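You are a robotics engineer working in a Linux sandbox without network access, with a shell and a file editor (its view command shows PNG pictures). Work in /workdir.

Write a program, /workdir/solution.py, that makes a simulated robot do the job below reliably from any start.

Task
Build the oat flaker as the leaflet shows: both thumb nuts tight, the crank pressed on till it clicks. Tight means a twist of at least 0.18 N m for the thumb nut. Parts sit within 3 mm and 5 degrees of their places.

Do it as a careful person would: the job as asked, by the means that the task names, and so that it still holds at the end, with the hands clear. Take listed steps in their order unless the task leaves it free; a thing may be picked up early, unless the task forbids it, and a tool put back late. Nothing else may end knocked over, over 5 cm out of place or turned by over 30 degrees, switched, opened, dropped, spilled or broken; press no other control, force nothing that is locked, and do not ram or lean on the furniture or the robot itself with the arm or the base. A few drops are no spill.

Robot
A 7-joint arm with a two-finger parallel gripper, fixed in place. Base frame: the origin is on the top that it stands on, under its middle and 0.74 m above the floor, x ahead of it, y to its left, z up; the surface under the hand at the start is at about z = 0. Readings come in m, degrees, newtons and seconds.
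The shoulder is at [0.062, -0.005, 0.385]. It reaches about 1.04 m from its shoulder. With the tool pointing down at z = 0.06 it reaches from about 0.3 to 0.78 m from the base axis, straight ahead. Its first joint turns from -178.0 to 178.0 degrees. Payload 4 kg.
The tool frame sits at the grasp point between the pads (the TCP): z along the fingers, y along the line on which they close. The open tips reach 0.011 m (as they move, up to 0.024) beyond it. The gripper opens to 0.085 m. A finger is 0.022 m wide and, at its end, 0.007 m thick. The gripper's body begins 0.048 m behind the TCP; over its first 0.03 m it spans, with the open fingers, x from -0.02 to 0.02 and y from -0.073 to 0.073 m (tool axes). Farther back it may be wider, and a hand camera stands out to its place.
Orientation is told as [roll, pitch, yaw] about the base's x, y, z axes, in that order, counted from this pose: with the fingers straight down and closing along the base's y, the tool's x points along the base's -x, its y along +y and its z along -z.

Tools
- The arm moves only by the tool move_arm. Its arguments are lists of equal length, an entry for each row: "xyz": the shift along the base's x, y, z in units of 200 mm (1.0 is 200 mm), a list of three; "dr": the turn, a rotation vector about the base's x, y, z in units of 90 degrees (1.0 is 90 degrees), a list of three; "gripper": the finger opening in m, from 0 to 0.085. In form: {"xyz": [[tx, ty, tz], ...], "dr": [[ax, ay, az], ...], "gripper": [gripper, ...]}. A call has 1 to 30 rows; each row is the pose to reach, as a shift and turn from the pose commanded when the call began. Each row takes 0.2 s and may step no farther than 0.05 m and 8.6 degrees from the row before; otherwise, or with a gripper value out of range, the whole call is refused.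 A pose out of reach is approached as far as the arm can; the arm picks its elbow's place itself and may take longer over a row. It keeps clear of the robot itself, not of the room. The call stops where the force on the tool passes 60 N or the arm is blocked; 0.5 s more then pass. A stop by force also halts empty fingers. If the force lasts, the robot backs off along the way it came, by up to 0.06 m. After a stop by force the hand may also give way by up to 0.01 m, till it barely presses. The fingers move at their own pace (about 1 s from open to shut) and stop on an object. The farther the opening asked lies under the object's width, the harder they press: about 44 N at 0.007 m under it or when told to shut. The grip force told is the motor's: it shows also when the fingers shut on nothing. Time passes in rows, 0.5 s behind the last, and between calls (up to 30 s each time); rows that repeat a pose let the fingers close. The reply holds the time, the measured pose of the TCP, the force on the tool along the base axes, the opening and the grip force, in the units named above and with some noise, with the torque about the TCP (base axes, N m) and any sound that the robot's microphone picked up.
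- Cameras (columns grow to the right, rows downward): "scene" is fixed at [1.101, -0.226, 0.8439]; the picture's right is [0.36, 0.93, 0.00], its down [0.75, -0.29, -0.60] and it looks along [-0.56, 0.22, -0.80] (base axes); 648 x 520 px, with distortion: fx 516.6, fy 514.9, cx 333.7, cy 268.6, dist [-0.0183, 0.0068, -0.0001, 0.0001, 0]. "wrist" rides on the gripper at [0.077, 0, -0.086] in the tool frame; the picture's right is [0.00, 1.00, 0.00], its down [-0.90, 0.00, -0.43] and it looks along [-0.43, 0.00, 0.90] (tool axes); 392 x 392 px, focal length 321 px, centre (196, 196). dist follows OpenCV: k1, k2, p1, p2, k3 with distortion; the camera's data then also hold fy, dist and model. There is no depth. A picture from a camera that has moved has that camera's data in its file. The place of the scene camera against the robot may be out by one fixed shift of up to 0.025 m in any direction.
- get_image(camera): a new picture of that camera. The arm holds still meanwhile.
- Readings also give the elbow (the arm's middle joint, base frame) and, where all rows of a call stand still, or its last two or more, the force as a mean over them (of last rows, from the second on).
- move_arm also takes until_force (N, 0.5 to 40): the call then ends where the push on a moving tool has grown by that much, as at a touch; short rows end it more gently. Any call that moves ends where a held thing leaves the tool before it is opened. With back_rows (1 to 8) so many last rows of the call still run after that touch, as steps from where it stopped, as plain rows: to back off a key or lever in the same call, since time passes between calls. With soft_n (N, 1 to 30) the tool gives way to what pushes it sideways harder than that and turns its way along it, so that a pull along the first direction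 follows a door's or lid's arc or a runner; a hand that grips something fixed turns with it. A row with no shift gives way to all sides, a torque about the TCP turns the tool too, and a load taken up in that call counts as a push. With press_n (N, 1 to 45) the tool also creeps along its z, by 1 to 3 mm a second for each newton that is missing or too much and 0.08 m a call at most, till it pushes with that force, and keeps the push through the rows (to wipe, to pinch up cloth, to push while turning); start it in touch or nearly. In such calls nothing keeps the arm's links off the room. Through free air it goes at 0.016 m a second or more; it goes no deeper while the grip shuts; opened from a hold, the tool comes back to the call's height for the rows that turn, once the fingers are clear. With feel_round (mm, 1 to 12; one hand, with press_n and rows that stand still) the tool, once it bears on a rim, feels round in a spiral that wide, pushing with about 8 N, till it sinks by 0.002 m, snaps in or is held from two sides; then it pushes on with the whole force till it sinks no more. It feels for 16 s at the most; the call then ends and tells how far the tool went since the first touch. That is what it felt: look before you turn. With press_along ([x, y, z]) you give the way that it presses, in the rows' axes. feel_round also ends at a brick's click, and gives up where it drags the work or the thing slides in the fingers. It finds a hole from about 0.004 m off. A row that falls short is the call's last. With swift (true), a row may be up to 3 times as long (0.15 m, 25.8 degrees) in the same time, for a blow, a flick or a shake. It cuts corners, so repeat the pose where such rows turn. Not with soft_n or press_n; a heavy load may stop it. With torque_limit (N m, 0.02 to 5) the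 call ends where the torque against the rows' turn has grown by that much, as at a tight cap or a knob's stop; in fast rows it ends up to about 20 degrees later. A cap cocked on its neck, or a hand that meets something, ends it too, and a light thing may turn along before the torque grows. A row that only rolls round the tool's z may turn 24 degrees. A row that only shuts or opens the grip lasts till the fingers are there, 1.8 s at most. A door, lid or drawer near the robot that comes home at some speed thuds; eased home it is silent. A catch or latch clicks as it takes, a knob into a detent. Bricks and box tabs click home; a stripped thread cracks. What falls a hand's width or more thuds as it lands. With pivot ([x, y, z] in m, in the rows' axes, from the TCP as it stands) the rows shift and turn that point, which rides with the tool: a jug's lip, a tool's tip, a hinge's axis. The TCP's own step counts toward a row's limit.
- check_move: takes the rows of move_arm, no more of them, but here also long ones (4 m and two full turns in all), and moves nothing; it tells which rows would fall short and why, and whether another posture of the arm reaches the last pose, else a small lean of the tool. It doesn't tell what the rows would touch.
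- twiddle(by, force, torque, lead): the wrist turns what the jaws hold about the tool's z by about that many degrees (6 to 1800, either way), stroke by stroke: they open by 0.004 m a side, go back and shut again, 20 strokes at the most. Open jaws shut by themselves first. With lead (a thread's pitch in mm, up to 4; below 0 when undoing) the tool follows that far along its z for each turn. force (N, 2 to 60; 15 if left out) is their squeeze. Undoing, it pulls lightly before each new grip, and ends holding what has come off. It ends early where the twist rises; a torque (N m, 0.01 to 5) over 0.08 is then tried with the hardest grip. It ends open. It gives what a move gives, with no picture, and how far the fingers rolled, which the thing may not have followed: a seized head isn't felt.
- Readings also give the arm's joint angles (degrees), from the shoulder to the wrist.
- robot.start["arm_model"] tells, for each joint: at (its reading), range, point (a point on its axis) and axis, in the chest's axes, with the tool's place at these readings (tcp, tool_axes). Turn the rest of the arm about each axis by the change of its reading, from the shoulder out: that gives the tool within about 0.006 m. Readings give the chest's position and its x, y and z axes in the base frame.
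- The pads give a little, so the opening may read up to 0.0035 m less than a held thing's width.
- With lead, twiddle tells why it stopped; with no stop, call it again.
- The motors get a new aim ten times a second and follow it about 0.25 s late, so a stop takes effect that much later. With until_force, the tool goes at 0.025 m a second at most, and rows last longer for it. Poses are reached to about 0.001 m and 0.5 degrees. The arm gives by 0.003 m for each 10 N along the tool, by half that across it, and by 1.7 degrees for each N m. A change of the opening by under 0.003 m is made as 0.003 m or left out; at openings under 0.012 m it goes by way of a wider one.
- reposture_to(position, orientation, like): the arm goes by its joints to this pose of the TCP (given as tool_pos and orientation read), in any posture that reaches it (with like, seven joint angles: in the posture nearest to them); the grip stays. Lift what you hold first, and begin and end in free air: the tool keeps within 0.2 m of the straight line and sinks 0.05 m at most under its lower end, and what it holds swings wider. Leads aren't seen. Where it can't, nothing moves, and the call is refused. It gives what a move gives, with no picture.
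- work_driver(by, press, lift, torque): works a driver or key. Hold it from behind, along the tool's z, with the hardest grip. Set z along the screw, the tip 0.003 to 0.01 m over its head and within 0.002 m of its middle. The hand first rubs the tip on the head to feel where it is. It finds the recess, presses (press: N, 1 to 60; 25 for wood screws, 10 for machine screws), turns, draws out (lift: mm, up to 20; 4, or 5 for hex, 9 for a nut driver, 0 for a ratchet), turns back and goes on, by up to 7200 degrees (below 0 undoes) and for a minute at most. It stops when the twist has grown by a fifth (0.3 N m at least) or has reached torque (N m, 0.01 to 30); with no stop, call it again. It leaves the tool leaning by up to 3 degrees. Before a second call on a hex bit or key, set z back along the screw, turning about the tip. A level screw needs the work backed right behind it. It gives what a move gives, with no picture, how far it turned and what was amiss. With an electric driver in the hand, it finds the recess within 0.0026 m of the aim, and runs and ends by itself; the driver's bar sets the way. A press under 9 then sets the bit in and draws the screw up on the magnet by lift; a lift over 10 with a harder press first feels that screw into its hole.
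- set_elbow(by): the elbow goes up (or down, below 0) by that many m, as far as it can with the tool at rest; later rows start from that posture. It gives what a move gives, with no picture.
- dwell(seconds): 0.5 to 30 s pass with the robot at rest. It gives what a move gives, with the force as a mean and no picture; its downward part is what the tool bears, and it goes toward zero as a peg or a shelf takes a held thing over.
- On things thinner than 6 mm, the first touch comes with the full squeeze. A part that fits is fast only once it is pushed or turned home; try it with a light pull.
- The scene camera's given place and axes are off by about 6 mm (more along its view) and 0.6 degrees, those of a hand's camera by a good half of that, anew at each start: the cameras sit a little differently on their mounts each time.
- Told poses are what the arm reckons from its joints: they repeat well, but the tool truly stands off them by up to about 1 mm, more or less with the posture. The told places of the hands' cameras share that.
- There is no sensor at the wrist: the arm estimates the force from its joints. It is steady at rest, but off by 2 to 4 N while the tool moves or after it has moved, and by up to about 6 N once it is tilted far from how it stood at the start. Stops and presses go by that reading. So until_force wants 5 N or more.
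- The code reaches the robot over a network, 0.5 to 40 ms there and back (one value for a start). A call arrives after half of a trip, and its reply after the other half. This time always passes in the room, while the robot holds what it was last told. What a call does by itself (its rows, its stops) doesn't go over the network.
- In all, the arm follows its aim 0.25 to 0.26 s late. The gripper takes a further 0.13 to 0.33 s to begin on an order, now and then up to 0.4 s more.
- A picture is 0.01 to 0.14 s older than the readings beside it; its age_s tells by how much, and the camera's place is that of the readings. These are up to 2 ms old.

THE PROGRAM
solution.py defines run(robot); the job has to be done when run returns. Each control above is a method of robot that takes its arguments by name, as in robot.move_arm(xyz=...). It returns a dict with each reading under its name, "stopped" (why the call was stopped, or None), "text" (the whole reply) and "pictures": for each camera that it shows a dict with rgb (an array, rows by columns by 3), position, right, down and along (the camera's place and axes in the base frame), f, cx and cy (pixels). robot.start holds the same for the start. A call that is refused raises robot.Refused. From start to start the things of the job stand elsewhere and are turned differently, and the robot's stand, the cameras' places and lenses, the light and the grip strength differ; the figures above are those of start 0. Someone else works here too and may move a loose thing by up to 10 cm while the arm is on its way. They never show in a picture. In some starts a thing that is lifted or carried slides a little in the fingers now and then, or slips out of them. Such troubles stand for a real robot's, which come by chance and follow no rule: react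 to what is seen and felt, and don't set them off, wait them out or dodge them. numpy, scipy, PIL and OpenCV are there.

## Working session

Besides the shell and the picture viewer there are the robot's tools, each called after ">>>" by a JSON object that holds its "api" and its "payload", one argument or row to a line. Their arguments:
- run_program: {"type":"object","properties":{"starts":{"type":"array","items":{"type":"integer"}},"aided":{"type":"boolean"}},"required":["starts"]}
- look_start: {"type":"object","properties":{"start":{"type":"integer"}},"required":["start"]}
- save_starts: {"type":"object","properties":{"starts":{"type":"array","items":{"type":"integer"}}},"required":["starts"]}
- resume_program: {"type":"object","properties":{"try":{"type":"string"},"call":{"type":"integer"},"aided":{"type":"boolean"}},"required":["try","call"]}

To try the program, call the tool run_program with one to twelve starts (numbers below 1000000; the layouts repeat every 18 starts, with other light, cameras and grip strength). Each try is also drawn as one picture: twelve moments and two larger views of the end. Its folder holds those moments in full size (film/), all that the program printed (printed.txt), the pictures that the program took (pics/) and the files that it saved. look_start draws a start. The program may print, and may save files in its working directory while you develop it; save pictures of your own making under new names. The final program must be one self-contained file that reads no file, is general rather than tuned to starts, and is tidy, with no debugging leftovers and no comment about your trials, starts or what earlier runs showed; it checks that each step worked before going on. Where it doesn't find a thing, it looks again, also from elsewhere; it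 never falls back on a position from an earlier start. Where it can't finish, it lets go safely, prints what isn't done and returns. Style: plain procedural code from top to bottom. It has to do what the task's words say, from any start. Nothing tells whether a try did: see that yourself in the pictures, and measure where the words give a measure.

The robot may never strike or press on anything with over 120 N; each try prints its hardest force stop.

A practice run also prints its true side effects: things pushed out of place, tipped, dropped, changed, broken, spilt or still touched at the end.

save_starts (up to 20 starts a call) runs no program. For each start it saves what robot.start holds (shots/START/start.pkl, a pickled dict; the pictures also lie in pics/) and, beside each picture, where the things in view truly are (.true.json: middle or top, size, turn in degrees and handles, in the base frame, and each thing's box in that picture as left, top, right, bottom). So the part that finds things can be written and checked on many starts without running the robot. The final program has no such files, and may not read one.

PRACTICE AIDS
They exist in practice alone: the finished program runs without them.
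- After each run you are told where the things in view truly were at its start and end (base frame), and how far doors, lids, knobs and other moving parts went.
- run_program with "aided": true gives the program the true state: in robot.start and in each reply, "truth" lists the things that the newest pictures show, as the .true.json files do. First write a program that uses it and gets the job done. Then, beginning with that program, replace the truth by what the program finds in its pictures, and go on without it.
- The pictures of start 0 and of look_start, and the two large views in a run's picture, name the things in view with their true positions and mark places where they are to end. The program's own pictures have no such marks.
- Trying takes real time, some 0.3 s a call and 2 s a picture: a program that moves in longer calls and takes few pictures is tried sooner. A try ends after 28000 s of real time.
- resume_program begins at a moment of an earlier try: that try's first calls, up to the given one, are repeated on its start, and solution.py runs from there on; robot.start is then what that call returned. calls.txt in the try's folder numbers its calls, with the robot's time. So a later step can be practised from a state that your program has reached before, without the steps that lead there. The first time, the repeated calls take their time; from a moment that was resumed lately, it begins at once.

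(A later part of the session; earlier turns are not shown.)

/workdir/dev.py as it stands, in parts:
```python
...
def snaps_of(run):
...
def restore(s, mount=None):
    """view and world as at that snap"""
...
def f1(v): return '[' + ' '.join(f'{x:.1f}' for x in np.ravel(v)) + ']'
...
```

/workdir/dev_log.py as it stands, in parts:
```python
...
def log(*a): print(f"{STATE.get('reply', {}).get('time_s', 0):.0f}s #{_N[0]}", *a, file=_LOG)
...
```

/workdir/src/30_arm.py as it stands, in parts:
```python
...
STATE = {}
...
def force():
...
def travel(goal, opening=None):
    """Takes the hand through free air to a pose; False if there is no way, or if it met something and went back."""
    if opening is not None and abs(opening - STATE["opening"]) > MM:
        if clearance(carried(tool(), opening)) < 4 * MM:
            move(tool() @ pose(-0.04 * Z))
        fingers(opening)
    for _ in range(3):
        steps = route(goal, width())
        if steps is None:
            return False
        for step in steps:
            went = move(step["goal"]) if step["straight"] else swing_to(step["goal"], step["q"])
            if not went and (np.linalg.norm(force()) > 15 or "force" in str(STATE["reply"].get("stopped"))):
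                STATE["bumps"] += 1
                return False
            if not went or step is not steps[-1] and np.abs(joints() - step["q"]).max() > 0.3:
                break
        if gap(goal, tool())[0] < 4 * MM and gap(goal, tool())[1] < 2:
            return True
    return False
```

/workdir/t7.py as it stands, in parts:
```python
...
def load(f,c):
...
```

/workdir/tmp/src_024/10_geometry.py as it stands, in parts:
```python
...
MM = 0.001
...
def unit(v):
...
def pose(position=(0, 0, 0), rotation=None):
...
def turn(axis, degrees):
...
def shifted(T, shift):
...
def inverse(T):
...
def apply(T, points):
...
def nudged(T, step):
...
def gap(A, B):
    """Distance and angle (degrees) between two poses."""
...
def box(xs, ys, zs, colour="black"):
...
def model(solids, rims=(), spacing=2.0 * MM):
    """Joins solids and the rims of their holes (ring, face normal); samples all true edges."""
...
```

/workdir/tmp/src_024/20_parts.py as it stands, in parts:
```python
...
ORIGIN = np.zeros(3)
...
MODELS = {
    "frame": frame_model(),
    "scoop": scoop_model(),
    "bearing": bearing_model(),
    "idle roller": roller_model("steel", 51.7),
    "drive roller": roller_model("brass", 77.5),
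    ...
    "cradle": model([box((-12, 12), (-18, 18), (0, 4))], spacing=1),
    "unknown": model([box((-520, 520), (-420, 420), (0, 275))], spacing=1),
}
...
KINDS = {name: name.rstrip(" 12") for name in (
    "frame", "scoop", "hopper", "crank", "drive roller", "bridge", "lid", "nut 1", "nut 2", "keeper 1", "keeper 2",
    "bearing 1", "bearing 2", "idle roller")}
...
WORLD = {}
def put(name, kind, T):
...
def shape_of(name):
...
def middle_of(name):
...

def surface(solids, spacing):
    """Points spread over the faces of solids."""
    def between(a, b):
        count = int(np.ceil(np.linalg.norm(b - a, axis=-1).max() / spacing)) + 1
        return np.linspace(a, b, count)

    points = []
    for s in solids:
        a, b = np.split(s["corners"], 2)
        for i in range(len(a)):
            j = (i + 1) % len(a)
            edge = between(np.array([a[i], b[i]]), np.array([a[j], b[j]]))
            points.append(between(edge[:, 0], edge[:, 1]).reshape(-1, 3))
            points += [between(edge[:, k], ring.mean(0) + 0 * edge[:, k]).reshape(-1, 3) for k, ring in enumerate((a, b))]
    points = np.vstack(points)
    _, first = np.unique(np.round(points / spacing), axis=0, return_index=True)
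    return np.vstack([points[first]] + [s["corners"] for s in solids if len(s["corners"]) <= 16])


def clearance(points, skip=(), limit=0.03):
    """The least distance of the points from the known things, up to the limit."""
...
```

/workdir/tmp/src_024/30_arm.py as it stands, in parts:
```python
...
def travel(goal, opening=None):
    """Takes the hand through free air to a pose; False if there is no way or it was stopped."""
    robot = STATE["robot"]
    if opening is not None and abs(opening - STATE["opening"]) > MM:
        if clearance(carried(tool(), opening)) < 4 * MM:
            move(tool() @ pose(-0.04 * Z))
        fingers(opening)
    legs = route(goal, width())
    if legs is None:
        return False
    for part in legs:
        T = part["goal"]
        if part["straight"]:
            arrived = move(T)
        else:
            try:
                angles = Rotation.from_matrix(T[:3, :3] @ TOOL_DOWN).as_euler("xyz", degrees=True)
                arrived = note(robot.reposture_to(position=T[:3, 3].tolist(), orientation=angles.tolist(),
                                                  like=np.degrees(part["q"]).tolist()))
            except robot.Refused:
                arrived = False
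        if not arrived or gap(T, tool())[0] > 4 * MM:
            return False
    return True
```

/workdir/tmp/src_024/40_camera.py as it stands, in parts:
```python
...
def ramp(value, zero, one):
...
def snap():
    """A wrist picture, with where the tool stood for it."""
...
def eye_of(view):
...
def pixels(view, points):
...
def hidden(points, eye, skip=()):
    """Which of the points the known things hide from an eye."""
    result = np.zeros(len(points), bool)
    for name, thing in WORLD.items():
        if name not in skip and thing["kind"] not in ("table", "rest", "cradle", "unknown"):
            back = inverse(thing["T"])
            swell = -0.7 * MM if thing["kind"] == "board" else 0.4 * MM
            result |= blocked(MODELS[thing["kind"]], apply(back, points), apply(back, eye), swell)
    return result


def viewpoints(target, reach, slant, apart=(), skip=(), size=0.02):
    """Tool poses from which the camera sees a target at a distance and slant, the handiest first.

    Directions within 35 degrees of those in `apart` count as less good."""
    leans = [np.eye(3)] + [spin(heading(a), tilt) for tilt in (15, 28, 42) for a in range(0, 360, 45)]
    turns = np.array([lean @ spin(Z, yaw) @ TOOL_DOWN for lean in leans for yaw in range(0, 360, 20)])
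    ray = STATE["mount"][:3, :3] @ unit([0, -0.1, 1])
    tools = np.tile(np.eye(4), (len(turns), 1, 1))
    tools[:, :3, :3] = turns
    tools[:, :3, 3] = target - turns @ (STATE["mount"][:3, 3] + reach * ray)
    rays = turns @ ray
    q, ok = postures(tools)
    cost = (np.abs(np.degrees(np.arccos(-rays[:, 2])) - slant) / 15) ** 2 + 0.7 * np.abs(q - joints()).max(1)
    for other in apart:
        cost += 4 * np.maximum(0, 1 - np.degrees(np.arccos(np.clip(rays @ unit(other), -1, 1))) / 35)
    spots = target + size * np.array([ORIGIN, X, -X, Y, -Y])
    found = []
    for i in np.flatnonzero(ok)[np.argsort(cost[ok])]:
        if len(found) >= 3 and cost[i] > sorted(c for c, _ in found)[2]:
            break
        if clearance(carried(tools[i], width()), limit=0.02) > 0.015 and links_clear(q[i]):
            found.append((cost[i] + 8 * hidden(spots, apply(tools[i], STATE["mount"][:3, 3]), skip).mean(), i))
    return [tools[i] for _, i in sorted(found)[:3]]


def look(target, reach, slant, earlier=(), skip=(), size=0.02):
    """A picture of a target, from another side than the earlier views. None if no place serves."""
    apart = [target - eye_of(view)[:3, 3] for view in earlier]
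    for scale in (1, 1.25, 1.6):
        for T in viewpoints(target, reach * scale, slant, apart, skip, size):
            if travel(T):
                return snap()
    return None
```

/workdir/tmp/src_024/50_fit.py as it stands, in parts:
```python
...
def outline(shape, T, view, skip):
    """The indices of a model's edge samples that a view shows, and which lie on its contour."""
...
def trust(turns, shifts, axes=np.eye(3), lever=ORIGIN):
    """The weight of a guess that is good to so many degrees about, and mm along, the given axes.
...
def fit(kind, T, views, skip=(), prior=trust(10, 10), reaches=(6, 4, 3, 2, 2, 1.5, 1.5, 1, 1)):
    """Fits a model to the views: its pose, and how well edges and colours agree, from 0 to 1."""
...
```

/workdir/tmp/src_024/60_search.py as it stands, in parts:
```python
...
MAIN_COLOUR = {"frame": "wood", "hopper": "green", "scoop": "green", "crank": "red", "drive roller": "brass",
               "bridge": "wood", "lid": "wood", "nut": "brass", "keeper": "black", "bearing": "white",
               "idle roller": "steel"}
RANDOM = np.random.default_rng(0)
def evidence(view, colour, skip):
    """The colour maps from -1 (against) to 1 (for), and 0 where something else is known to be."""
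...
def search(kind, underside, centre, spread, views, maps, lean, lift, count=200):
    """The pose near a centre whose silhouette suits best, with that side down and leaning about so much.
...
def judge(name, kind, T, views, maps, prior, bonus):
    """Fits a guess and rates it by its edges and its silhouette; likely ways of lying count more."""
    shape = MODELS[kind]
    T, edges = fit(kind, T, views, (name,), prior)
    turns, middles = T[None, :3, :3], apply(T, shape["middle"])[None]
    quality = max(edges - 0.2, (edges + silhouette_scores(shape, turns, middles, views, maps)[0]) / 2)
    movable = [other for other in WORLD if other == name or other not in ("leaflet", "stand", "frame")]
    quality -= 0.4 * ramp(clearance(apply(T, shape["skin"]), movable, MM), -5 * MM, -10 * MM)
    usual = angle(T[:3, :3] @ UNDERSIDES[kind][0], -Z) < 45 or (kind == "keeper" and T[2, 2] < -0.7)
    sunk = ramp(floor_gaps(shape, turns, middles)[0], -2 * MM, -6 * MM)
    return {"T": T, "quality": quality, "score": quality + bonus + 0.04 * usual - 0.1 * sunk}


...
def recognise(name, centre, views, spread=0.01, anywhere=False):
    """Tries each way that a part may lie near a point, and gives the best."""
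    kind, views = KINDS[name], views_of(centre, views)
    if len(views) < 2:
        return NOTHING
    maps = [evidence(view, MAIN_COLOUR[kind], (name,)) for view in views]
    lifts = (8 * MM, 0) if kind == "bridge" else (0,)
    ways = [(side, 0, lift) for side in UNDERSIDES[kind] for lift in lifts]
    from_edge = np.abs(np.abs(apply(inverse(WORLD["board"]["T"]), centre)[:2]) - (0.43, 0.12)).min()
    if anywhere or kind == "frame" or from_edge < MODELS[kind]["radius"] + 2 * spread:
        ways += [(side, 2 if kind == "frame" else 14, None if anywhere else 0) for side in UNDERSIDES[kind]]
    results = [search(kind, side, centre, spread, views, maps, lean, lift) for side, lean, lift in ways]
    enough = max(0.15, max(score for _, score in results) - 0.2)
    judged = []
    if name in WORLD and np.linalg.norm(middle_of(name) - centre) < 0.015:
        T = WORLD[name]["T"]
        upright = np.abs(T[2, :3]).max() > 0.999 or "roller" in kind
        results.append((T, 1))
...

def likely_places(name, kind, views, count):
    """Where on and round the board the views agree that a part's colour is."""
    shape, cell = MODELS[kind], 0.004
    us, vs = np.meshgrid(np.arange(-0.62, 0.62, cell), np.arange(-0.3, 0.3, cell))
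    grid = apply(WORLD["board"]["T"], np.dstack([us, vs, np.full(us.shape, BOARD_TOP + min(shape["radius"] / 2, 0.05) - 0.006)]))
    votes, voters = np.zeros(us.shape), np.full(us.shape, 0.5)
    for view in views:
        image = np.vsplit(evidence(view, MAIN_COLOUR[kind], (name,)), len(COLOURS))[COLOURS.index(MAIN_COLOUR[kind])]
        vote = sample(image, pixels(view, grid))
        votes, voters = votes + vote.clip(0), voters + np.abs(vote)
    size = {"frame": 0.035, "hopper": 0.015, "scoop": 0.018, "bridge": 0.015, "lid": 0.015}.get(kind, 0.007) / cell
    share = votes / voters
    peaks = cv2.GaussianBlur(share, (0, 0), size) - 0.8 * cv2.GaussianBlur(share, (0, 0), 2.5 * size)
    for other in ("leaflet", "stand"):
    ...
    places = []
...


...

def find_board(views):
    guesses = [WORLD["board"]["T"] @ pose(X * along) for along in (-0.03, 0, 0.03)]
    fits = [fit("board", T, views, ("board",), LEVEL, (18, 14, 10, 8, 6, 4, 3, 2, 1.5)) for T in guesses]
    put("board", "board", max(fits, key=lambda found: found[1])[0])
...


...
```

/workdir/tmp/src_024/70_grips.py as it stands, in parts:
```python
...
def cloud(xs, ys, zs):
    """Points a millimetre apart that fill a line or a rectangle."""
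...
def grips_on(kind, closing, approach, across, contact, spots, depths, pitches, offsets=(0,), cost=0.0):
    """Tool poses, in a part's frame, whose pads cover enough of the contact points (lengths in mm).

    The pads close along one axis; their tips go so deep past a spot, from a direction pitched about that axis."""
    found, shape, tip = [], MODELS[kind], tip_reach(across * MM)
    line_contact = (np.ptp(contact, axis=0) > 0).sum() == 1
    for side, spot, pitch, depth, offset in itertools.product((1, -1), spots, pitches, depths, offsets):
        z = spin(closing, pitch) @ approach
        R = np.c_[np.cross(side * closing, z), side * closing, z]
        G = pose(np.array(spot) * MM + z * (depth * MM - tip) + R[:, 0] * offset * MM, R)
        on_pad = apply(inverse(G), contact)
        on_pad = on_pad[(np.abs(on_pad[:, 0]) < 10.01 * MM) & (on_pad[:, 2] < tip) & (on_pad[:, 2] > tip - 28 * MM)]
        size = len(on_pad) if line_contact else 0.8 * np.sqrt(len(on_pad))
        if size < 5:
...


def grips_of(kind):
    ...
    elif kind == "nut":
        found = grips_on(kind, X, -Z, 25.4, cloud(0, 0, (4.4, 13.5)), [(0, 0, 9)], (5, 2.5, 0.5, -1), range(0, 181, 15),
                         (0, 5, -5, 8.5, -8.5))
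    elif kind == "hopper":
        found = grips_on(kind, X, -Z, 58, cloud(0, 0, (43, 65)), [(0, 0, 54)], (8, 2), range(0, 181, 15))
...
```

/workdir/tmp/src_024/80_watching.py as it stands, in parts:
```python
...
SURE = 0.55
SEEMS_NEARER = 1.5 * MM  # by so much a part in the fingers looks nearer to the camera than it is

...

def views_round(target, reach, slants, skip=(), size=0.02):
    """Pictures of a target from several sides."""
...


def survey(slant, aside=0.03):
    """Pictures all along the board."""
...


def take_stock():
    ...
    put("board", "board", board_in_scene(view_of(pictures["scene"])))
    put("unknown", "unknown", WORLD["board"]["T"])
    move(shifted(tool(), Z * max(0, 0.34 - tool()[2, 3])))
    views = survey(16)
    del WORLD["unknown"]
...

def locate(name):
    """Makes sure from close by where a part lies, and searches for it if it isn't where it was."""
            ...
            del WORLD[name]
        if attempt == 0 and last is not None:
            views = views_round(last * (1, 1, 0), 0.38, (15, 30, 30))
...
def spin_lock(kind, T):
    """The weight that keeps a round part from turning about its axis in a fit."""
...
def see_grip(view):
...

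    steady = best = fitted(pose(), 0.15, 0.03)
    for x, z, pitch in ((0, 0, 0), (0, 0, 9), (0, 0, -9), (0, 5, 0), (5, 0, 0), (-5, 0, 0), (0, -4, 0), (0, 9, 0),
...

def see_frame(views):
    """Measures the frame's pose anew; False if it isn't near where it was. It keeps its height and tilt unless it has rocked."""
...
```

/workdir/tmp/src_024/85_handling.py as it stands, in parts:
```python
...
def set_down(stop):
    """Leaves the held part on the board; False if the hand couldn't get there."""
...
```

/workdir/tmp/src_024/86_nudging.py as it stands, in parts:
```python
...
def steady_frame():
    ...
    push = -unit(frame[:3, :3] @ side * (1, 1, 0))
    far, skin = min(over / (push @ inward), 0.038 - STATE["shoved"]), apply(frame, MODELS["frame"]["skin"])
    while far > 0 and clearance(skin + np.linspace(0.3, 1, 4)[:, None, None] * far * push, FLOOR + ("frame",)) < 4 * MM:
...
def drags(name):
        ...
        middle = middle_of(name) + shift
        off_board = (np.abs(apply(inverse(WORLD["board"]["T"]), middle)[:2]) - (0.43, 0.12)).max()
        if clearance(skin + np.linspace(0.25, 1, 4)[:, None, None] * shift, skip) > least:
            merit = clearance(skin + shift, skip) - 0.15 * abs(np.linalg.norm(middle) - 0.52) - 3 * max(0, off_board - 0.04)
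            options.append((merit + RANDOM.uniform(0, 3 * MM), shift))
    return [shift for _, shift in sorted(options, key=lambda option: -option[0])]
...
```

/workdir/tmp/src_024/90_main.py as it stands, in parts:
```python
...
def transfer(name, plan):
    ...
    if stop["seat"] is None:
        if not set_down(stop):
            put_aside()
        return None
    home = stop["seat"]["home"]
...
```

```bash
cd /workdir && grep -h "   grip q" runs/024_start*/log.txt | awk '{q=substr($4,3)+0; if(q<0.7) print}' | cut -c1-130; for r in runs/024_start*; do grep "   grip q" $r/log.txt | python -c "
import sys,re
for l in sys.stdin:
    m=re.search(r'turn\[(.*?)\] shift\[(.*?)\]',l); t=[abs(float(x)) for x in m.group(1).split()]; s=[abs(float(x)) for x in m.group(2).split()]
    if max(t)>3 or max(s)>2.5: print('$r'[9:],l[:130].rstrip())
"; done
```

```text
220s #99    grip q=0.46 turn[-0.0 -16.4 0.0] shift[-2.9 -0.1 3.2] ERR[4.1 1.1 13.8] tilt 164/0
228s #102    grip q=0.40 turn[-0.0 0.0 -0.0] shift[0.3 -0.1 -0.0] ERR[4.6 1.7 11.6] tilt 90/72
1596s #641    grip q=0.13 turn[0.0 0.0 0.0] shift[0.0 0.0 0.0] ERR[1.7 1.7 -0.3] tilt 90/90
1636s #655    grip q=0.69 turn[-0.0 0.0 0.1] shift[1.3 -0.2 0.0] ERR[0.1 0.1 0.3] tilt 90/90
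1674s #674    grip q=0.62 turn[0.0 0.0 -0.0] shift[0.3 -0.3 -0.0] ERR[-0.2 2.3 -0.6] tilt 91/91
1682s #677    grip q=0.64 turn[-0.0 0.0 0.0] shift[0.0 -0.2 -0.0] ERR[0.1 -0.2 -0.9] tilt 90/90
1686s #681    grip q=0.61 turn[-0.0 0.0 -0.0] shift[0.1 -0.2 0.0] ERR[-0.1 -0.4 -0.4] tilt 90/90
576s #296    grip q=0.69 turn[0.0 0.0 0.0] shift[0.0 0.2 -0.0] ERR[-0.2 -0.4 -0.4] tilt 180/0
708s #372    grip q=0.51 turn[-0.0 -7.0 -0.0] shift[0.6 0.2 8.3] ERR[-2.5 0.0 3.3] tilt 173/180
454s #230    grip q=0.68 turn[-0.0 -0.0 0.0] shift[-0.1 0.0 -0.0] ERR[-0.5 -1.0 -0.5] tilt 180/8
457s #233    grip q=0.68 turn[-0.0 -0.0 0.0] shift[0.1 -0.0 -0.0] ERR[-0.8 -0.8 0.6] tilt 180/8
1165s #442    grip q=0.57 turn[-0.0 -0.0 0.0] shift[0.7 0.0 -0.0] ERR[-0.8 0.4 -0.1] tilt 90/90
1175s #446    grip q=0.64 turn[0.0 0.0 0.0] shift[0.0 -0.0 -0.0] ERR[0.0 -1.3 0.4] tilt 90/90
1178s #450    grip q=0.59 turn[0.0 0.0 0.0] shift[-0.0 -0.0 -0.0] ERR[-0.4 -1.2 -0.7] tilt 90/90
281s #127    grip q=0.50 turn[0.0 0.0 -0.0] shift[-0.2 -0.1 0.0] ERR[0.4 -0.4 -0.8] tilt 90/90
290s #130    grip q=0.36 turn[0.0 0.0 0.0] shift[0.0 0.0 0.0] ERR[-1.5 0.2 -0.5] tilt 90/90
936s #380    grip q=0.69 turn[-0.0 0.0 0.0] shift[0.1 -0.0 0.0] ERR[-9.9 0.3 12.2] tilt 90/104
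1034s #404    grip q=0.68 turn[0.0 -0.0 0.0] shift[0.2 -0.0 -0.0] ERR[-0.4 -0.7 -0.4] tilt 2/2
1129s #442    grip q=0.56 turn[0.0 0.0 0.0] shift[0.6 -0.1 0.0] ERR[0.1 -0.6 0.1] tilt 90/90
1139s #445    grip q=0.67 turn[0.0 0.0 0.0] shift[-0.0 -0.1 -0.0] ERR[0.9 -0.3 -0.2] tilt 88/89
1142s #449    grip q=0.59 turn[0.0 0.0 0.0] shift[0.0 -0.1 -0.0] ERR[1.0 -0.3 -0.9] tilt 88/89
508s #251    grip q=0.65 turn[-0.0 5.5 0.1] shift[-0.8 0.5 -1.6] ERR[-1.3 -3.5 -1.9] tilt 105/83
246s #134    grip q=0.69 turn[0.0 0.0 0.0] shift[0.1 -0.1 -0.0] ERR[0.7 0.6 -0.0] tilt 90/90
393s #217    grip q=0.69 turn[-0.0 -0.0 0.1] shift[0.5 -0.0 -0.0] ERR[0.3 1.4 3.1] tilt 180/2
1143s #449    grip q=0.67 turn[0.0 1.7 0.0] shift[-2.0 -0.1 2.4] ERR[-2.2 1.0 2.4] tilt 88/90
1157s #453    grip q=0.51 turn[0.0 0.0 0.0] shift[1.3 -0.2 -0.0] ERR[-0.7 0.2 1.8] tilt 90/92
1160s #457    grip q=0.67 turn[0.0 -4.4 0.0] shift[-0.8 -0.0 -1.5] ERR[-0.3 0.2 1.8] tilt 95/92
start0 103s #36    grip q=0.87 turn[-0.0 -1.1 0.1] shift[-0.9 0.1 -3.2] ERR[1.5 -1.1 -2.7] tilt 1/1
start0 132s #56    grip q=0.91 turn[-0.0 -1.0 0.1] shift[-3.0 0.0 3.2] ERR[-0.7 0.1 1.2] tilt 0/0
start0 137s #59    grip q=0.79 turn[-0.0 -0.2 -0.0] shift[1.3 0.0 -3.4] ERR[0.2 -1.7 -2.5] tilt 0/1
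start12 220s #99    grip q=0.46 turn[-0.0 -16.4 0.0] shift[-2.9 -0.1 3.2] ERR[4.1 1.1 13.8] tilt 164/0
start12 411s #195    grip q=0.87 turn[-0.0 -0.0 -0.0] shift[3.8 -0.2 0.0] ERR[0.5 0.5 0.2] tilt 0/2
start12 594s #282    grip q=0.77 turn[-0.0 5.0 0.0] shift[5.5 -0.0 -2.7] ERR[3.4 1.2 -5.0] tilt 5/3
start12 1157s #505    grip q=0.74 turn[-0.0 -2.0 -0.0] shift[-2.3 -0.1 2.6] ERR[-1.9 1.2 2.5] tilt 2/0
start13 108s #36    grip q=0.87 turn[-0.0 -0.2 -0.0] shift[-3.1 0.2 4.3] ERR[-1.8 -1.0 4.3] tilt 0/0
start13 386s #203    grip q=0.89 turn[-0.0 0.0 -0.0] shift[-1.4 0.2 5.6] ERR[-1.3 -1.4 0.1] tilt 90/90
start13 708s #372    grip q=0.51 turn[-0.0 -7.0 -0.0] shift[0.6 0.2 8.3] ERR[-2.5 0.0 3.3] tilt 173/180
start16 129s #55    grip q=0.81 turn[-0.0 6.2 0.0] shift[3.0 0.1 1.3] ERR[1.7 -0.6 0.4] tilt 6/1
start3 926s #377    grip q=0.72 turn[-0.0 -14.4 0.0] shift[-3.1 0.0 11.1] ERR[-10.1 -0.1 12.6] tilt 104/90
start5 508s #251    grip q=0.65 turn[-0.0 5.5 0.1] shift[-0.8 0.5 -1.6] ERR[-1.3 -3.5 -1.9] tilt 105/83
start5 520s #255    grip q=0.74 turn[-0.0 5.4 0.1] shift[-0.2 0.4 -2.3] ERR[-1.2 -1.2 -3.2] tilt 90/90
start5 601s #281    grip q=0.74 turn[0.0 17.1 -0.0] shift[-5.9 0.2 9.2] ERR[-4.6 -2.2 9.7] tilt 90/90
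start5 604s #283    grip q=0.79 turn[0.0 0.1 -0.0] shift[-2.1 0.1 3.5] ERR[-7.2 -1.7 12.8] tilt 90/91
start9 1052s #403    grip q=0.78 turn[-0.0 -5.5 -0.0] shift[-1.1 0.1 0.9] ERR[-1.7 0.1 2.0] tilt 26/26
start9 1160s #457    grip q=0.67 turn[0.0 -4.4 0.0] shift[-0.8 -0.0 -1.5] ERR[-0.3 0.2 1.8] tilt 95/92
```

```bash
cd /workdir && cat > mkgrips.py <<'E'
exec(open('dev.py').read())
import re,sys
out=[]
for run in sys.argv[1:]:
    S={s['n']:s for s in snaps_of(run)}
    for l in open(f'runs/{run}/log.txt'):
        m=re.search(r'#(\d+)    grip q=(\S+) turn\[(.*?)\] shift\[(.*?)\] ERR\[(.*?)\] tilt (\d+)/(\d+)',l)
        if not m: continue
        s=S[int(m.group(1))]; v=lambda k: np.array([float(x) for x in m.group(k).split()])
        est=nudged(s['held']['grip'],np.r_[np.radians(v(3)),v(4)*MM])
        out.append(dict(tag=f"{run[4:]} {s['n']}",snap=s,true=apply(est,MODELS[s['held']['kind']]['middle'])-v(5)*MM))
pickle.dump(out,open('tmp/grips.pkl','wb')); print(len(out))
E
python mkgrips.py $(cd runs; ls -d 024_start*)
cat > t25.py <<'E'
exec(open('dev.py').read())
import sys
for k,c in enumerate(pickle.load(open('tmp/grips.pkl','rb'))):
    if k%2!=int(sys.argv[1]): continue
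    view=restore(c['snap']); held=STATE['held']; axes=view['tool'][:3,:3]; shape,pads=MODELS[held['kind']],pose(held['centre'])
    def fitted(slip, pitch, depth):
        guess = view["tool"] @ slip @ held["grip"]
        lever = apply(view["tool"], held["centre"]) - guess[:3, 3]
        prior = trust((0.15, pitch, 0.15), (3, 0.3, depth), axes, lever) + spin_lock(held["kind"], guess)
        return fit(held["kind"], guess, [view], (id(shape),), prior, (4, 3, 2, 2, 1.5, 1.5, 1, 1))
    err=lambda T:(apply(inverse(view['tool'])@T,shape['middle'])-c['true'])[[0,2]]*1e3
    n=outline(shape,view['tool']@held['grip'],view,(id(shape),))[1].sum()
    a=fitted(pose(),0.15,0.03); b=fitted(pose(),6,3)
    print(f"{held['kind']:12s} {c['tag']:12s} n{n:4d} before{f1(err(view['tool']@held['grip']))} steady {a[1]:.2f}{f1(err(a[0]))} free {b[1]:.2f}{f1(err(b[0]))} {gap(a[0],b[0])[1]:.0f}deg")
E
(python t25.py 0 > tmp/o1 & python t25.py 1 > tmp/o2; wait); sort -k1,1 -k2,2 -k3,3n tmp/o1 tmp/o2 > tmp/o3; python - <<'E'
import re,numpy as np,collections
D=collections.defaultdict(list)
for l in open('/workdir/tmp/o3'):
    m=re.match(r'(.{12}) (.{12}) n *(\d+) before\[(.*?)\] steady (\S+)\[(.*?)\] free (\S+)\[(.*?)\] (\d+)',l); v=lambda k:[float(x) for x in m.group(k).split()]
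    r=v(3)+v(4)+v(5)+v(6)+v(7)+v(8)+v(9); D[m.group(1)].append(r)
    if np.hypot(*v(6))>2.5 or v(7)[0]-v(5)[0]>0.06 or v(5)[0]<0.6: print(l.rstrip())
np.set_printoptions(precision=2,suppress=True,linewidth=150)
for k,r in D.items(): print(k,len(r),np.median(r,0),'sd',np.std(r,0)[[4,5,7,8]])
E
```

```text
334
bearing      start12 99   n 122 before[8.1 13.4] steady 0.38[8.8 13.4] free 0.37[9.5 11.8] 1deg
bearing      start12 102  n 118 before[4.3 11.6] steady 0.40[4.6 11.6] free 0.40[5.0 10.6] 0deg
bearing      start12 166  n  36 before[1.2 0.3] steady 0.86[1.4 0.3] free 0.94[1.8 -1.0] 0deg
bearing      start12 229  n 122 before[-0.2 -1.2] steady 0.74[0.2 -1.2] free 0.84[0.2 0.0] 0deg
bearing      start12 248  n  30 before[1.0 0.8] steady 0.87[0.4 0.8] free 0.96[1.2 -0.4] 0deg
bearing      start12 282  n 158 before[-1.5 -3.0] steady 0.51[-0.6 -3.0] free 0.77[4.3 -6.2] 5deg
bearing      start12 286  n 153 before[3.7 -4.2] steady 0.70[4.2 -4.2] free 0.80[6.9 -6.1] 3deg
bearing      start13 147  n 186 before[0.0 -2.5] steady 0.87[0.8 -2.5] free 0.90[0.4 -0.8] 0deg
bearing      start13 151  n 189 before[1.2 -2.7] steady 0.89[1.3 -2.7] free 0.92[0.8 -0.9] 0deg
bearing      start3 127   n 104 before[0.6 -0.8] steady 0.50[0.4 -0.8] free 0.48[0.6 -1.6] 0deg
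bearing      start3 130   n 105 before[-1.5 -0.5] steady 0.36[-1.7 -0.5] free 0.37[-1.5 -1.1] 0deg
bridge       start4 263   n 235 before[-0.1 -0.5] steady 0.82[0.3 -0.5] free 0.92[0.4 -0.3] 0deg
crank        start12 641  n  58 before[1.7 -0.3] steady 0.13[0.4 -0.3] free 0.14[1.4 -1.8] 0deg
crank        start15 426  n 116 before[-0.3 -0.7] steady 0.70[-0.3 -0.7] free 0.79[0.0 -1.7] 2deg
crank        start15 442  n 109 before[-1.5 -0.1] steady 0.57[-0.8 -0.1] free 0.60[-0.7 -0.7] 0deg
crank        start15 450  n 109 before[-0.4 -0.7] steady 0.59[-0.4 -0.7] free 0.61[-0.3 -1.6] 0deg
crank        start4 442   n 108 before[-0.5 0.1] steady 0.56[0.1 0.1] free 0.56[0.3 -0.7] 1deg
crank        start4 449   n 109 before[1.0 -0.9] steady 0.59[1.0 -0.9] free 0.61[1.1 -1.8] 0deg
crank        start9 453   n  99 before[-2.0 1.8] steady 0.51[-0.7 1.8] free 0.70[0.3 -0.2] 3deg
crank        start9 457   n  99 before[-0.0 1.3] steady 0.55[-0.0 1.3] free 0.73[1.0 -0.6] 3deg
drive roller start13 203  n 107 before[0.1 -5.5] steady 0.55[1.9 -5.5] free 0.89[-0.4 -1.1] 0deg
idle roller  start9 130   n 122 before[0.1 -0.2] steady 0.72[0.3 -0.2] free 0.78[0.6 -1.3] 1deg
keeper       start13 296  n 153 before[-0.2 -0.4] steady 0.69[-0.2 -0.4] free 0.78[0.2 -1.9] 1deg
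keeper       start5 181   n 156 before[-3.3 0.5] steady 0.72[-2.1 0.5] free 0.79[-1.2 -0.9] 0deg
keeper       start5 184   n 155 before[0.3 0.9] steady 0.76[0.8 0.9] free 0.86[1.6 -1.6] 1deg
keeper       start5 187   n 157 before[-0.1 1.1] steady 0.72[0.1 1.1] free 0.81[0.7 -1.4] 1deg
keeper       start5 251   n  84 before[-0.5 -0.3] steady 0.59[-0.1 -0.3] free 0.65[-0.5 -3.1] 5deg
keeper       start5 281   n  12 before[1.3 0.5] steady 0.50[0.3 0.5] free 0.50[0.6 0.0] 0deg
keeper       start5 283   n  30 before[-5.1 9.3] steady 0.75[-4.9 9.3] free 0.76[-5.2 10.0] 0deg
keeper       start9 217   n 152 before[-0.2 3.1] steady 0.69[0.3 3.1] free 0.73[0.7 1.3] 0deg
lid          start9 403   n  93 before[-2.0 0.6] steady 0.71[-1.3 0.6] free 0.78[-0.8 -0.2] 3deg
nut          start12 458  n  64 before[1.4 0.1] steady 0.81[1.1 0.1] free 0.88[1.3 -0.6] 2deg
nut          start12 545  n  60 before[2.5 0.7] steady 0.75[2.6 0.7] free 0.82[2.2 1.5] 3deg
nut          start12 549  n  62 before[1.4 2.8] steady 0.78[1.4 2.8] free 0.79[1.2 3.0] 1deg
nut          start13 372  n 100 before[-2.7 -4.2] steady 0.46[-1.1 -4.2] free 0.41[-0.5 -4.8] 7deg
nut          start16 350  n 110 before[0.6 0.5] steady 0.82[-0.6 0.5] free 0.90[0.2 -0.5] 4deg
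nut          start16 370  n  60 before[2.0 0.0] steady 0.82[3.0 0.0] free 0.83[2.3 1.3] 2deg
nut          start16 373  n  60 before[2.7 0.9] steady 0.81[2.7 0.9] free 0.83[2.3 2.0] 2deg
nut          start16 377  n  60 before[2.9 -0.0] steady 0.72[3.3 -0.0] free 0.80[2.4 1.0] 2deg
nut          start3 337   n  60 before[-2.6 -1.3] steady 0.73[-1.1 -1.3] free 0.82[-0.5 -2.4] 1deg
nut          start3 377   n  68 before[-6.8 -0.2] steady 0.57[-5.8 -0.2] free 0.64[-4.2 -2.5] 1deg
nut          start3 380   n  85 before[-10.0 12.2] steady 0.69[-9.9 12.2] free 0.69[-10.1 12.5] 1deg
nut          start3 398   n  62 before[-2.2 0.8] steady 0.79[-2.4 0.8] free 0.83[-1.7 -0.2] 1deg
nut          start3 489   n  60 before[-2.6 1.5] steady 0.80[-2.1 1.5] free 0.77[-4.3 6.0] 10deg
scoop        start0 36    n 129 before[2.1 0.4] steady 0.73[0.8 0.4] free 0.87[1.4 -0.7] 1deg
scoop        start0 56    n 127 before[2.0 -2.0] steady 0.64[0.6 -2.0] free 0.90[0.6 -1.6] 1deg
scoop        start0 63    n 110 before[0.1 -2.6] steady 0.76[0.6 -2.6] free 0.79[-0.1 -0.6] 0deg
scoop        start13 36   n  88 before[1.2 0.0] steady 0.67[0.2 0.0] free 0.83[0.7 -1.5] 2deg
scoop        start13 39   n  84 before[-3.3 4.2] steady 0.96[-2.9 4.2] free 0.96[-2.6 3.2] 0deg
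scoop        start3 41    n 139 before[-2.8 -0.8] steady 0.85[-2.6 -0.8] free 0.90[-2.6 -0.6] 0deg
scoop        start5 38    n 144 before[-1.3 -0.9] steady 0.82[-1.1 -0.9] free 0.90[-0.3 -3.3] 0deg
bearing      78 [181.5    0.5   -0.5    0.89   0.5   -0.5    0.9    0.65  -1.     0.  ] sd [1.36 2.26 1.62 2.18]
bridge       21 [235.    -0.5   -0.2    0.93  -0.4   -0.2    0.93  -0.4   -0.7    0.  ] sd [0.99 0.4  1.   0.4 ]
crank        21 [109.    -0.3   -0.2    0.64   0.    -0.2    0.67   0.3   -1.1    1.  ] sd [0.46 0.67 0.52 0.7 ]
drive roller 24 [114.5    0.1   -0.4    0.89   0.1   -0.4    0.89   0.    -0.8    0.  ] sd [0.9  1.14 0.86 0.5 ]
hopper       12 [193.5   -0.1   -0.25   0.94   0.1   -0.25   0.94   0.2   -1.3    0.  ] sd [0.6  0.31 0.54 0.3 ]
idle roller  24 [124.     0.1   -0.45   0.87   0.35  -0.45   0.86   0.6   -1.45   1.  ] sd [0.84 0.45 0.83 0.4 ]
keeper       50 [153.    -0.4   -0.1    0.78  -0.35  -0.1    0.78  -0.2   -0.6    0.  ] sd [1.02 1.48 1.13 1.82]
lid          12 [104.5   -0.5   -0.2    0.75  -0.2   -0.2    0.73   0.25  -1.15   1.  ] sd [0.78 0.8  0.8  0.96]
nut          57 [62.  -0.7  0.2  0.8 -0.5  0.2  0.8 -0.2 -0.5  1. ] sd [1.95 1.84 2.28 2.88]
scoop        35 [127.    -0.3   -0.3    0.85  -0.4   -0.3    0.87  -0.3   -0.6    0.  ] sd [0.97 1.21 1.08 1.08]
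```

```bash
cd /workdir && python - <<'E'
def sub(p,a,b,n=1):
    s=open(p).read(); assert s.count(a)>=1,(p,a[:60]); open(p,'w').write(s.replace(a,b) if n==0 else s.replace(a,b,n))
def between(p,a,b,new):
    s=open(p).read(); i=s.index(a); j=s.index(b,i) if b else len(s); open(p,'w').write(s[:i]+new+s[j:])
# travel
sub('src/30_arm.py','''            if not went and (np.linalg.norm(force()) > 15 or "force" in str(STATE["reply"].get("stopped"))):
                STATE["bumps"] += 1''','''            if STATE["reply"].get("stopped"):
                STATE["stops"] += 1''')
sub('src/30_arm.py','bumps=0','stops=0')
sub('src/30_arm.py','False if there is no way, or if it met something and went back.','False if there is no way or it was stopped.')
# room
sub('src/20_parts.py','''    "unknown": model(''','''    "room": model([box(sorted((side * near, side * 1500)), (-700, 700), (0, high))
                   for side in (-1, 1) for near, high in ((565, 125), (800, 500))], spacing=1),
    "unknown": model(''')
sub('src/40_camera.py','("table", "rest", "cradle", "unknown")','("table", "rest", "cradle", "room", "unknown")')
between('src/40_camera.py','    apart = [target - eye_of',None,'''    apart, stops = [target - eye_of(view)[:3, 3] for view in earlier], STATE["stops"]
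    for scale in (1, 1.25, 1.6):
        for T in viewpoints(target, reach * scale, slant, apart, skip, size):
            if travel(T):
                return snap()
            if STATE["stops"] > stops:
                return None
    return None
''')
sub('src/80_watching.py','''    put("unknown", "unknown", WORLD["board"]["T"])
''','''    put("unknown", "unknown", WORLD["board"]["T"])
    put("room", "room", WORLD["board"]["T"])
''')
sub('src/80_watching.py','''    find_board(views)
''','''    find_board(views)
    put("room", "room", WORLD["board"]["T"])
''')
sub('src/60_search.py','np.arange(-0.62, 0.62, cell), np.arange(-0.3, 0.3, cell)','np.arange(-0.54, 0.54, cell), np.arange(-0.27, 0.27, cell)')
sub('src/60_search.py','''    return {"T": T, "quality": quality, "score": quality + bonus + 0.04 * usual - 0.1 * sunk}''',
'''    astray = ramp(off_board(middles[0]), 0.05, 0.1)
    return {"T": T, "quality": quality, "score": quality + bonus + 0.04 * usual - 0.1 * sunk - 0.15 * astray}''')
sub('src/20_parts.py','''def surface(solids, spacing):''','''def off_board(point):
    """How far a point lies beyond the board's edge, seen from above (below zero: within it)."""
    return (np.abs(apply(inverse(WORLD["board"]["T"]), point)[:2]) - (0.43, 0.12)).max()


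def surface(solids, spacing):''')
sub('src/60_search.py','''    from_edge = np.abs(np.abs(apply(inverse(WORLD["board"]["T"]), centre)[:2]) - (0.43, 0.12)).min()
    if anywhere or kind == "frame" or from_edge < MODELS''','''    if anywhere or kind == "frame" or abs(off_board(centre)) < MODELS''')
sub('src/86_nudging.py','''        off_board = (np.abs(apply(inverse(WORLD["board"]["T"]), middle)[:2]) - (0.43, 0.12)).max()
''','')
sub('src/86_nudging.py','''            merit = clearance(skin + shift, skip) - 0.15 * abs(np.linalg.norm(middle) - 0.52) - 3 * max(0, off_board - 0.04)
            options.append((merit + RANDOM.uniform(0, 3 * MM), shift))''','''            merit = clearance(skin + shift, skip) - 0.15 * abs(np.linalg.norm(middle) - 0.52)
            options.append((merit - 3 * max(0, off_board(middle) - 0.04) + RANDOM.uniform(0, 3 * MM), shift))''')
# flip test
sub('src/60_search.py','''def likely_places(''','''def edges_explained(shape, poses, views, skip):
    """For each of the poses: which share of the pictures' edges, where any of them shows the model, lies on its outline."""
    shares = np.zeros(len(poses))
    for view in views:
        tone, region = 16 * np.sqrt(view["rgb"] + 10), np.zeros(view["size"][::-1], np.uint8)
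        for T in poses:
            cv2.fillConvexPoly(region, cv2.convexHull(np.round(pixels(view, apply(T, shape["corners"]))).astype(np.int32)), 1)
        slope = np.linalg.norm(np.dstack([cv2.Sobel(tone, -1, 1, 0), cv2.Sobel(tone, -1, 0, 1)]), axis=2) / 4
        edges = ramp(slope, 5, 20) * cv2.dilate(region, np.ones((3, 3)))
        for k, T in enumerate(poses):
            index, drawn = outline(shape, T, view, skip)[0], np.ones(4 * view["size"][::-1], np.uint8)
            ends = shape["point"][index, None] + shape["tangent"][index, None] * [[-1.1 * MM], [1.1 * MM]]
            cv2.polylines(drawn, list(np.round(4 * pixels(view, apply(T, ends))).astype(np.int32)), False, 0)
            near = ramp(cv2.distanceTransform(drawn, cv2.DIST_L2, 3)[::4, ::4] / 4, 2.5, 1)
            shares[k] += (edges * near).sum() / (edges.sum() + 1) / len(views)
    return shares


def which_way_round(name, found, views):
    """A nut or a bearing bar looks much the same when turned over: the better of the two, and by how much it is."""
    kind, T = KINDS[name], found["T"]
    maps = [evidence(view, MAIN_COLOUR[kind], (name,)) for view in views]
    on_edge = kind == "nut" and abs(T[2, 2]) < 0.9
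    level = abs(T[2, 2]) < 0.02 if on_edge else np.abs(T[2, :3]).max() > 0.999
    prior = trust((0.2, 0.2, 10), (10, 10, 0.3)) if level else trust(4, 4)
    pivot = pose(8.9 * MM * Z if on_edge else MODELS[kind]["middle"])
    changes = itertools.product((0, 8, -8), (0, 2 * MM, -2 * MM)) if on_edge else [(0, 0)]
    changes = [pose(along * Z) @ turn(T[2, :3], a) for a, along in changes]
    both = [max((judge(name, kind, T @ pivot @ change @ turn(Y, over) @ inverse(pivot), views, maps, prior, 0)
                 for change in changes), key=lambda result: result["quality"]) for over in (0, 180)]
    merits = edges_explained(MODELS[kind], [way["T"] for way in both], views, (name,)) + [way["quality"] for way in both]
    return both[merits.argmax()], np.ptp(merits)


def likely_places(''')
# locate
between('src/80_watching.py','def locate(name):','        if attempt == 0 and last','''def inspect(name, anywhere):
    """Finds from close by how a part lies near its noted place, with more pictures while in doubt; gives how well it was seen."""
    kind, views = KINDS[name], []
    for slants in ((20, 40), (55, 30), (45, 60)):
        centre = middle_of(name)
        views = views_round(centre, 0.15 + 1.1 * shape_of(name)["radius"], slants, (name,), views)
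        found, margin = recognise(name, centre, views, anywhere=anywhere), 1
        for place in likely_places(name, kind, views, 2) if found["quality"] < 0.7 else ():
            found = max(found, recognise(name, place, views), key=lambda result: result["score"])
        if found["quality"] < 0.42:
            break
        if kind in ("nut", "bearing"):
            found, margin = which_way_round(name, found, views)
        put(name, kind, found["T"])
        if np.linalg.norm(middle_of(name) - centre) > 0.01:
            views = []
        elif margin > 0.1 and found["quality"] > SURE:
            break
    return found["quality"]


def locate(name):
    """Makes sure from close by where a part lies, and searches for it if it isn't where it was."""
    last = STATE["lost"].pop(name, None)
    for attempt in range(5):
        if name in WORLD:
            last = middle_of(name)
            if inspect(name, last[2] > 0.06 or attempt > 1) > SURE - 0.03 * attempt:
                return True
            del WORLD[name]
''')
between('src/80_watching.py','def views_round(','def survey','''def views_round(target, reach, slants, skip=(), earlier=()):
    """Pictures of a target from several sides, after the earlier ones."""
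    views = list(earlier)
    for slant in slants:
        view = look(target, reach, slant, views, skip)
        views += [view] if view else []
    return views


''')
sub('src/40_camera.py','def viewpoints(target, reach, slant, apart=(), skip=(), size=0.02):','def viewpoints(target, reach, slant, apart, skip):')
sub('src/40_camera.py','target + size * np.array','target + 0.02 * np.array')
sub('src/40_camera.py','def look(target, reach, slant, earlier=(), skip=(), size=0.02):','def look(target, reach, slant, earlier=(), skip=()):')
sub('src/40_camera.py','apart, skip, size):','apart, skip):')
# see_grip
sub('src/80_watching.py','SEEMS_NEARER = 1.5 * MM','SEEMS_NEARER = 1.1 * MM')
between('src/80_watching.py','    steady = best = fitted(','def see_frame','''    if outline(shape, view["tool"] @ held["grip"], view, (id(shape),))[1].sum() < 25:
        return 0.5
    (T, quality), free = fitted(pose(), 0.15, 0.03), fitted(pose(), 6, 3)
    for x, z, pitch in ((0, 0, 9), (0, 0, -9), (0, 5, 0), (5, 0, 0), (-5, 0, 0), (0, -4, 0), (0, 9, 0),
                        (0, 0, 20), (0, 0, -20), (0, 0, 35), (0, 0, -35)):
        if max(quality, free[1]) > 0.72:
            break
        other = fitted(pose(np.array((x, 0, z)) * MM) @ pads @ turn(Y, pitch) @ inverse(pads), 6, 3)
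        if other[1] > max(quality, free[1], 0.55) + 0.08:
            free = other
    slid = shifted(free[0], axes @ unit((held["centre"] - STATE["mount"][:3, 3]) * (1, 0, 1)) * SEEMS_NEARER)
    off, turned = gap(slid @ inverse(held["grip"]) @ pads, T @ inverse(held["grip"]) @ pads)
    if max(off, np.radians(turned) * shape["radius"]) > 2.5 * MM and free[1] > quality + 0.04:
        T = slid
    quality = max(quality, free[1])
    if quality > 0.4:
        held["grip"] = inverse(view["tool"]) @ T
        view["holding"] = ((shape, T),)
    return quality


''')
# grips
between('src/70_grips.py','        on_pad = apply(inverse(G), contact)','        size = len(on_pad)','''        on_pad = apply(inverse(G), contact + np.array([ORIGIN, aside, -aside])[:, None])
        inside = (np.abs(on_pad[..., 0]) < 10.51 * MM) & (on_pad[..., 2] < tip) & (on_pad[..., 2] > tip - 28 * MM)
        on_pad = on_pad[0, inside.all(0)]
''')
sub('src/70_grips.py','''    line_contact = (np.ptp(contact, axis=0) > 0).sum() == 1
''','''    line_contact = (np.ptp(contact, axis=0) > 0).sum() == 1
    aside = 2 * MM * line_contact * unit(np.cross(closing, contact[-1] - contact[0]))
''')
sub('src/70_grips.py','''    The pads close along one axis; their tips go so deep past a spot, from a direction pitched about that axis."""''','''    The pads close along one axis; their tips go so deep past a spot, from a direction pitched about that axis.
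    Where they touch a round part along a line, they must also cover some way to both sides of it."""''')
between('src/70_grips.py','        found = grips_on(kind, X, -Z, 25.4','    elif kind == "hopper"','''        rim = cloud(0, 0, (4.4, 13.5))
        found = grips_on(kind, X, -Z, 25.4, rim, [(0, 0, 9)], (5, 2.5), range(0, 181, 15), (0, 5, -5))
        for low, pitches in ((1.6, (30, 45, 60)), (12.2, (120, 135, 150))):
            found += grips_on(kind, X, -Z, 25.4, rim, [(0, y, low) for y in (0, 2, -2)], (0,), pitches, (11, -11))
''')
sub('src/85_handling.py','''        if not set_down(stop):
''','''XX''') if 0 else None
sub('src/90_main.py','''        if not set_down(stop):
''','''        if not set_down(stop):
            STATE["failed"].append(stop["tool"])
''')
sub('src/86_nudging.py','min(over / (push @ inward), 0.038 - STATE["shoved"])','min(over / (push @ inward), 0.036 - STATE["shoved"])')
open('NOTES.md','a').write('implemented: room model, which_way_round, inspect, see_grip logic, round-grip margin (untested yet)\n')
E
W=200 bash lg.sh 024_start16 "INSTALL scoop" 22;  W=200 bash lg.sh 024_start4 "INSTALL scoop" 14
```

```text
42s #23 INSTALL scoop
79s #27    feel left 0.8 F [-0.5 -2.3 0.7]
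82s #28    feel left 8.0 F [-3.1 7.4 -0.5]
96s #40    frame True turn[0.1 1.6 0.1] shift[0.4 1.4 -0.1] ERR[-0.2 0.5 -0.0] tilt 2/1
96s #40   measure_frame True
104s #44    recognise scoop q=0.95 ('[835.0 320.0 32.7]', 'up [0.2 -0.1 10.0]')
104s #44   locate scoop True turn[-0.1 -0.1 0.1] shift[-0.8 -0.1 0.1] ERR[1.0 0.0 0.7] tilt 1/0
104s #44   plan scoop cost 10.8 x2 w2 G[8.3 41.6 44.4] dir[-5.0 0.0 -8.7] tilts 29,30 open 16 2s
120s #49    feel left 0.7 F [-4.2 -1.9 -0.1]
123s #52    grip q=0.80 turn[-0.0 -0.0 -0.0] shift[-1.2 0.2 0.0] ERR[0.4 -0.9 -0.3] tilt 1/0
123s #52   take scoop True w 0.0027 F 23.5
129s #55    grip q=0.81 turn[-0.0 6.2 0.0] shift[3.0 0.1 1.3] ERR[1.7 -0.6 0.4] tilt 6/1
130s #58    move_arm row 9: touch F [-3.3, -1.4, -0.6] w 0.0027 {}
133s #58    feel left 3.2 F [-3.3 -1.4 -0.6]
136s #60   set_down True
140s #64    recognise scoop q=0.97 ('[464.9 225.6 33.9]', 'up [-0.0 0.0 10.0]')
140s #64   locate scoop True turn[0.1 0.0 0.4] shift[0.2 -0.1 -0.5] ERR[1.9 0.6 1.9] tilt 0/0
140s #64   plan scoop cost 5.1 x1 w2 G[0.0 -41.6 54.2] dir[0.0 0.0 -10.0] tilts 0,2 open 16 1s
150s #69    feel left 0.4 F [-1.9 -1.0 -0.6]
153s #72    grip q=0.72 turn[0.0 -0.1 0.1] shift[-1.1 0.0 0.0] ERR[0.8 -0.3 -1.9] tilt 0/0
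153s #72   take scoop True w 0.0027 F 22.9
162s #75    grip q=0.83 turn[0.1 -0.0 -0.1] shift[-0.1 -0.1 0.1] ERR[-0.3 -0.6 -2.0] tilt 1/1
46s #25 INSTALL scoop
88s #29    feel left 0.7 F [-0.6 -0.2 -0.3]
92s #30    feel left 10.8 F [12.8 -7.5 -1.5]
106s #42    frame True turn[-0.4 -1.5 -0.5] shift[0.3 -0.5 -0.2] ERR[0.5 -0.1 -0.1] tilt 2/2
106s #42   measure_frame True
111s #46    recognise scoop q=0.93 ('[271.6 -188.1 31.8]', 'up [0.3 -0.0 10.0]')
111s #46   locate scoop True turn[-0.1 0.0 0.1] shift[-2.4 2.1 -0.1] ERR[-0.4 -0.1 -0.2] tilt 2/0
111s #46   plan scoop cost 4.9 x1 w2 G[0.0 -41.6 54.2] dir[0.0 0.0 -10.0] tilts 2,2 open 16 1s
120s #49   take scoop False w 0.0159 F 0.2
124s #53    recognise scoop q=0.90 ('[264.4 -143.9 31.9]', 'up [0.0 -0.0 10.0]')
124s #53   locate scoop True turn[-1.2 1.3 0.6] shift[-7.7 43.7 0.1] ERR[-0.6 0.1 -0.1] tilt 0/0
124s #53   plan scoop cost 5.0 x1 w2 G[0.0 -41.6 54.2] dir[0.0 0.0 -10.0] tilts 0,2 open 16 0s
134s #58    feel left 0.5 F [-0.6 -1.3 -1.2]
137s #61    grip q=0.89 turn[0.0 -0.1 0.0] shift[-0.3 -0.0 0.0] ERR[-1.0 0.2 0.3] tilt 0/0
```

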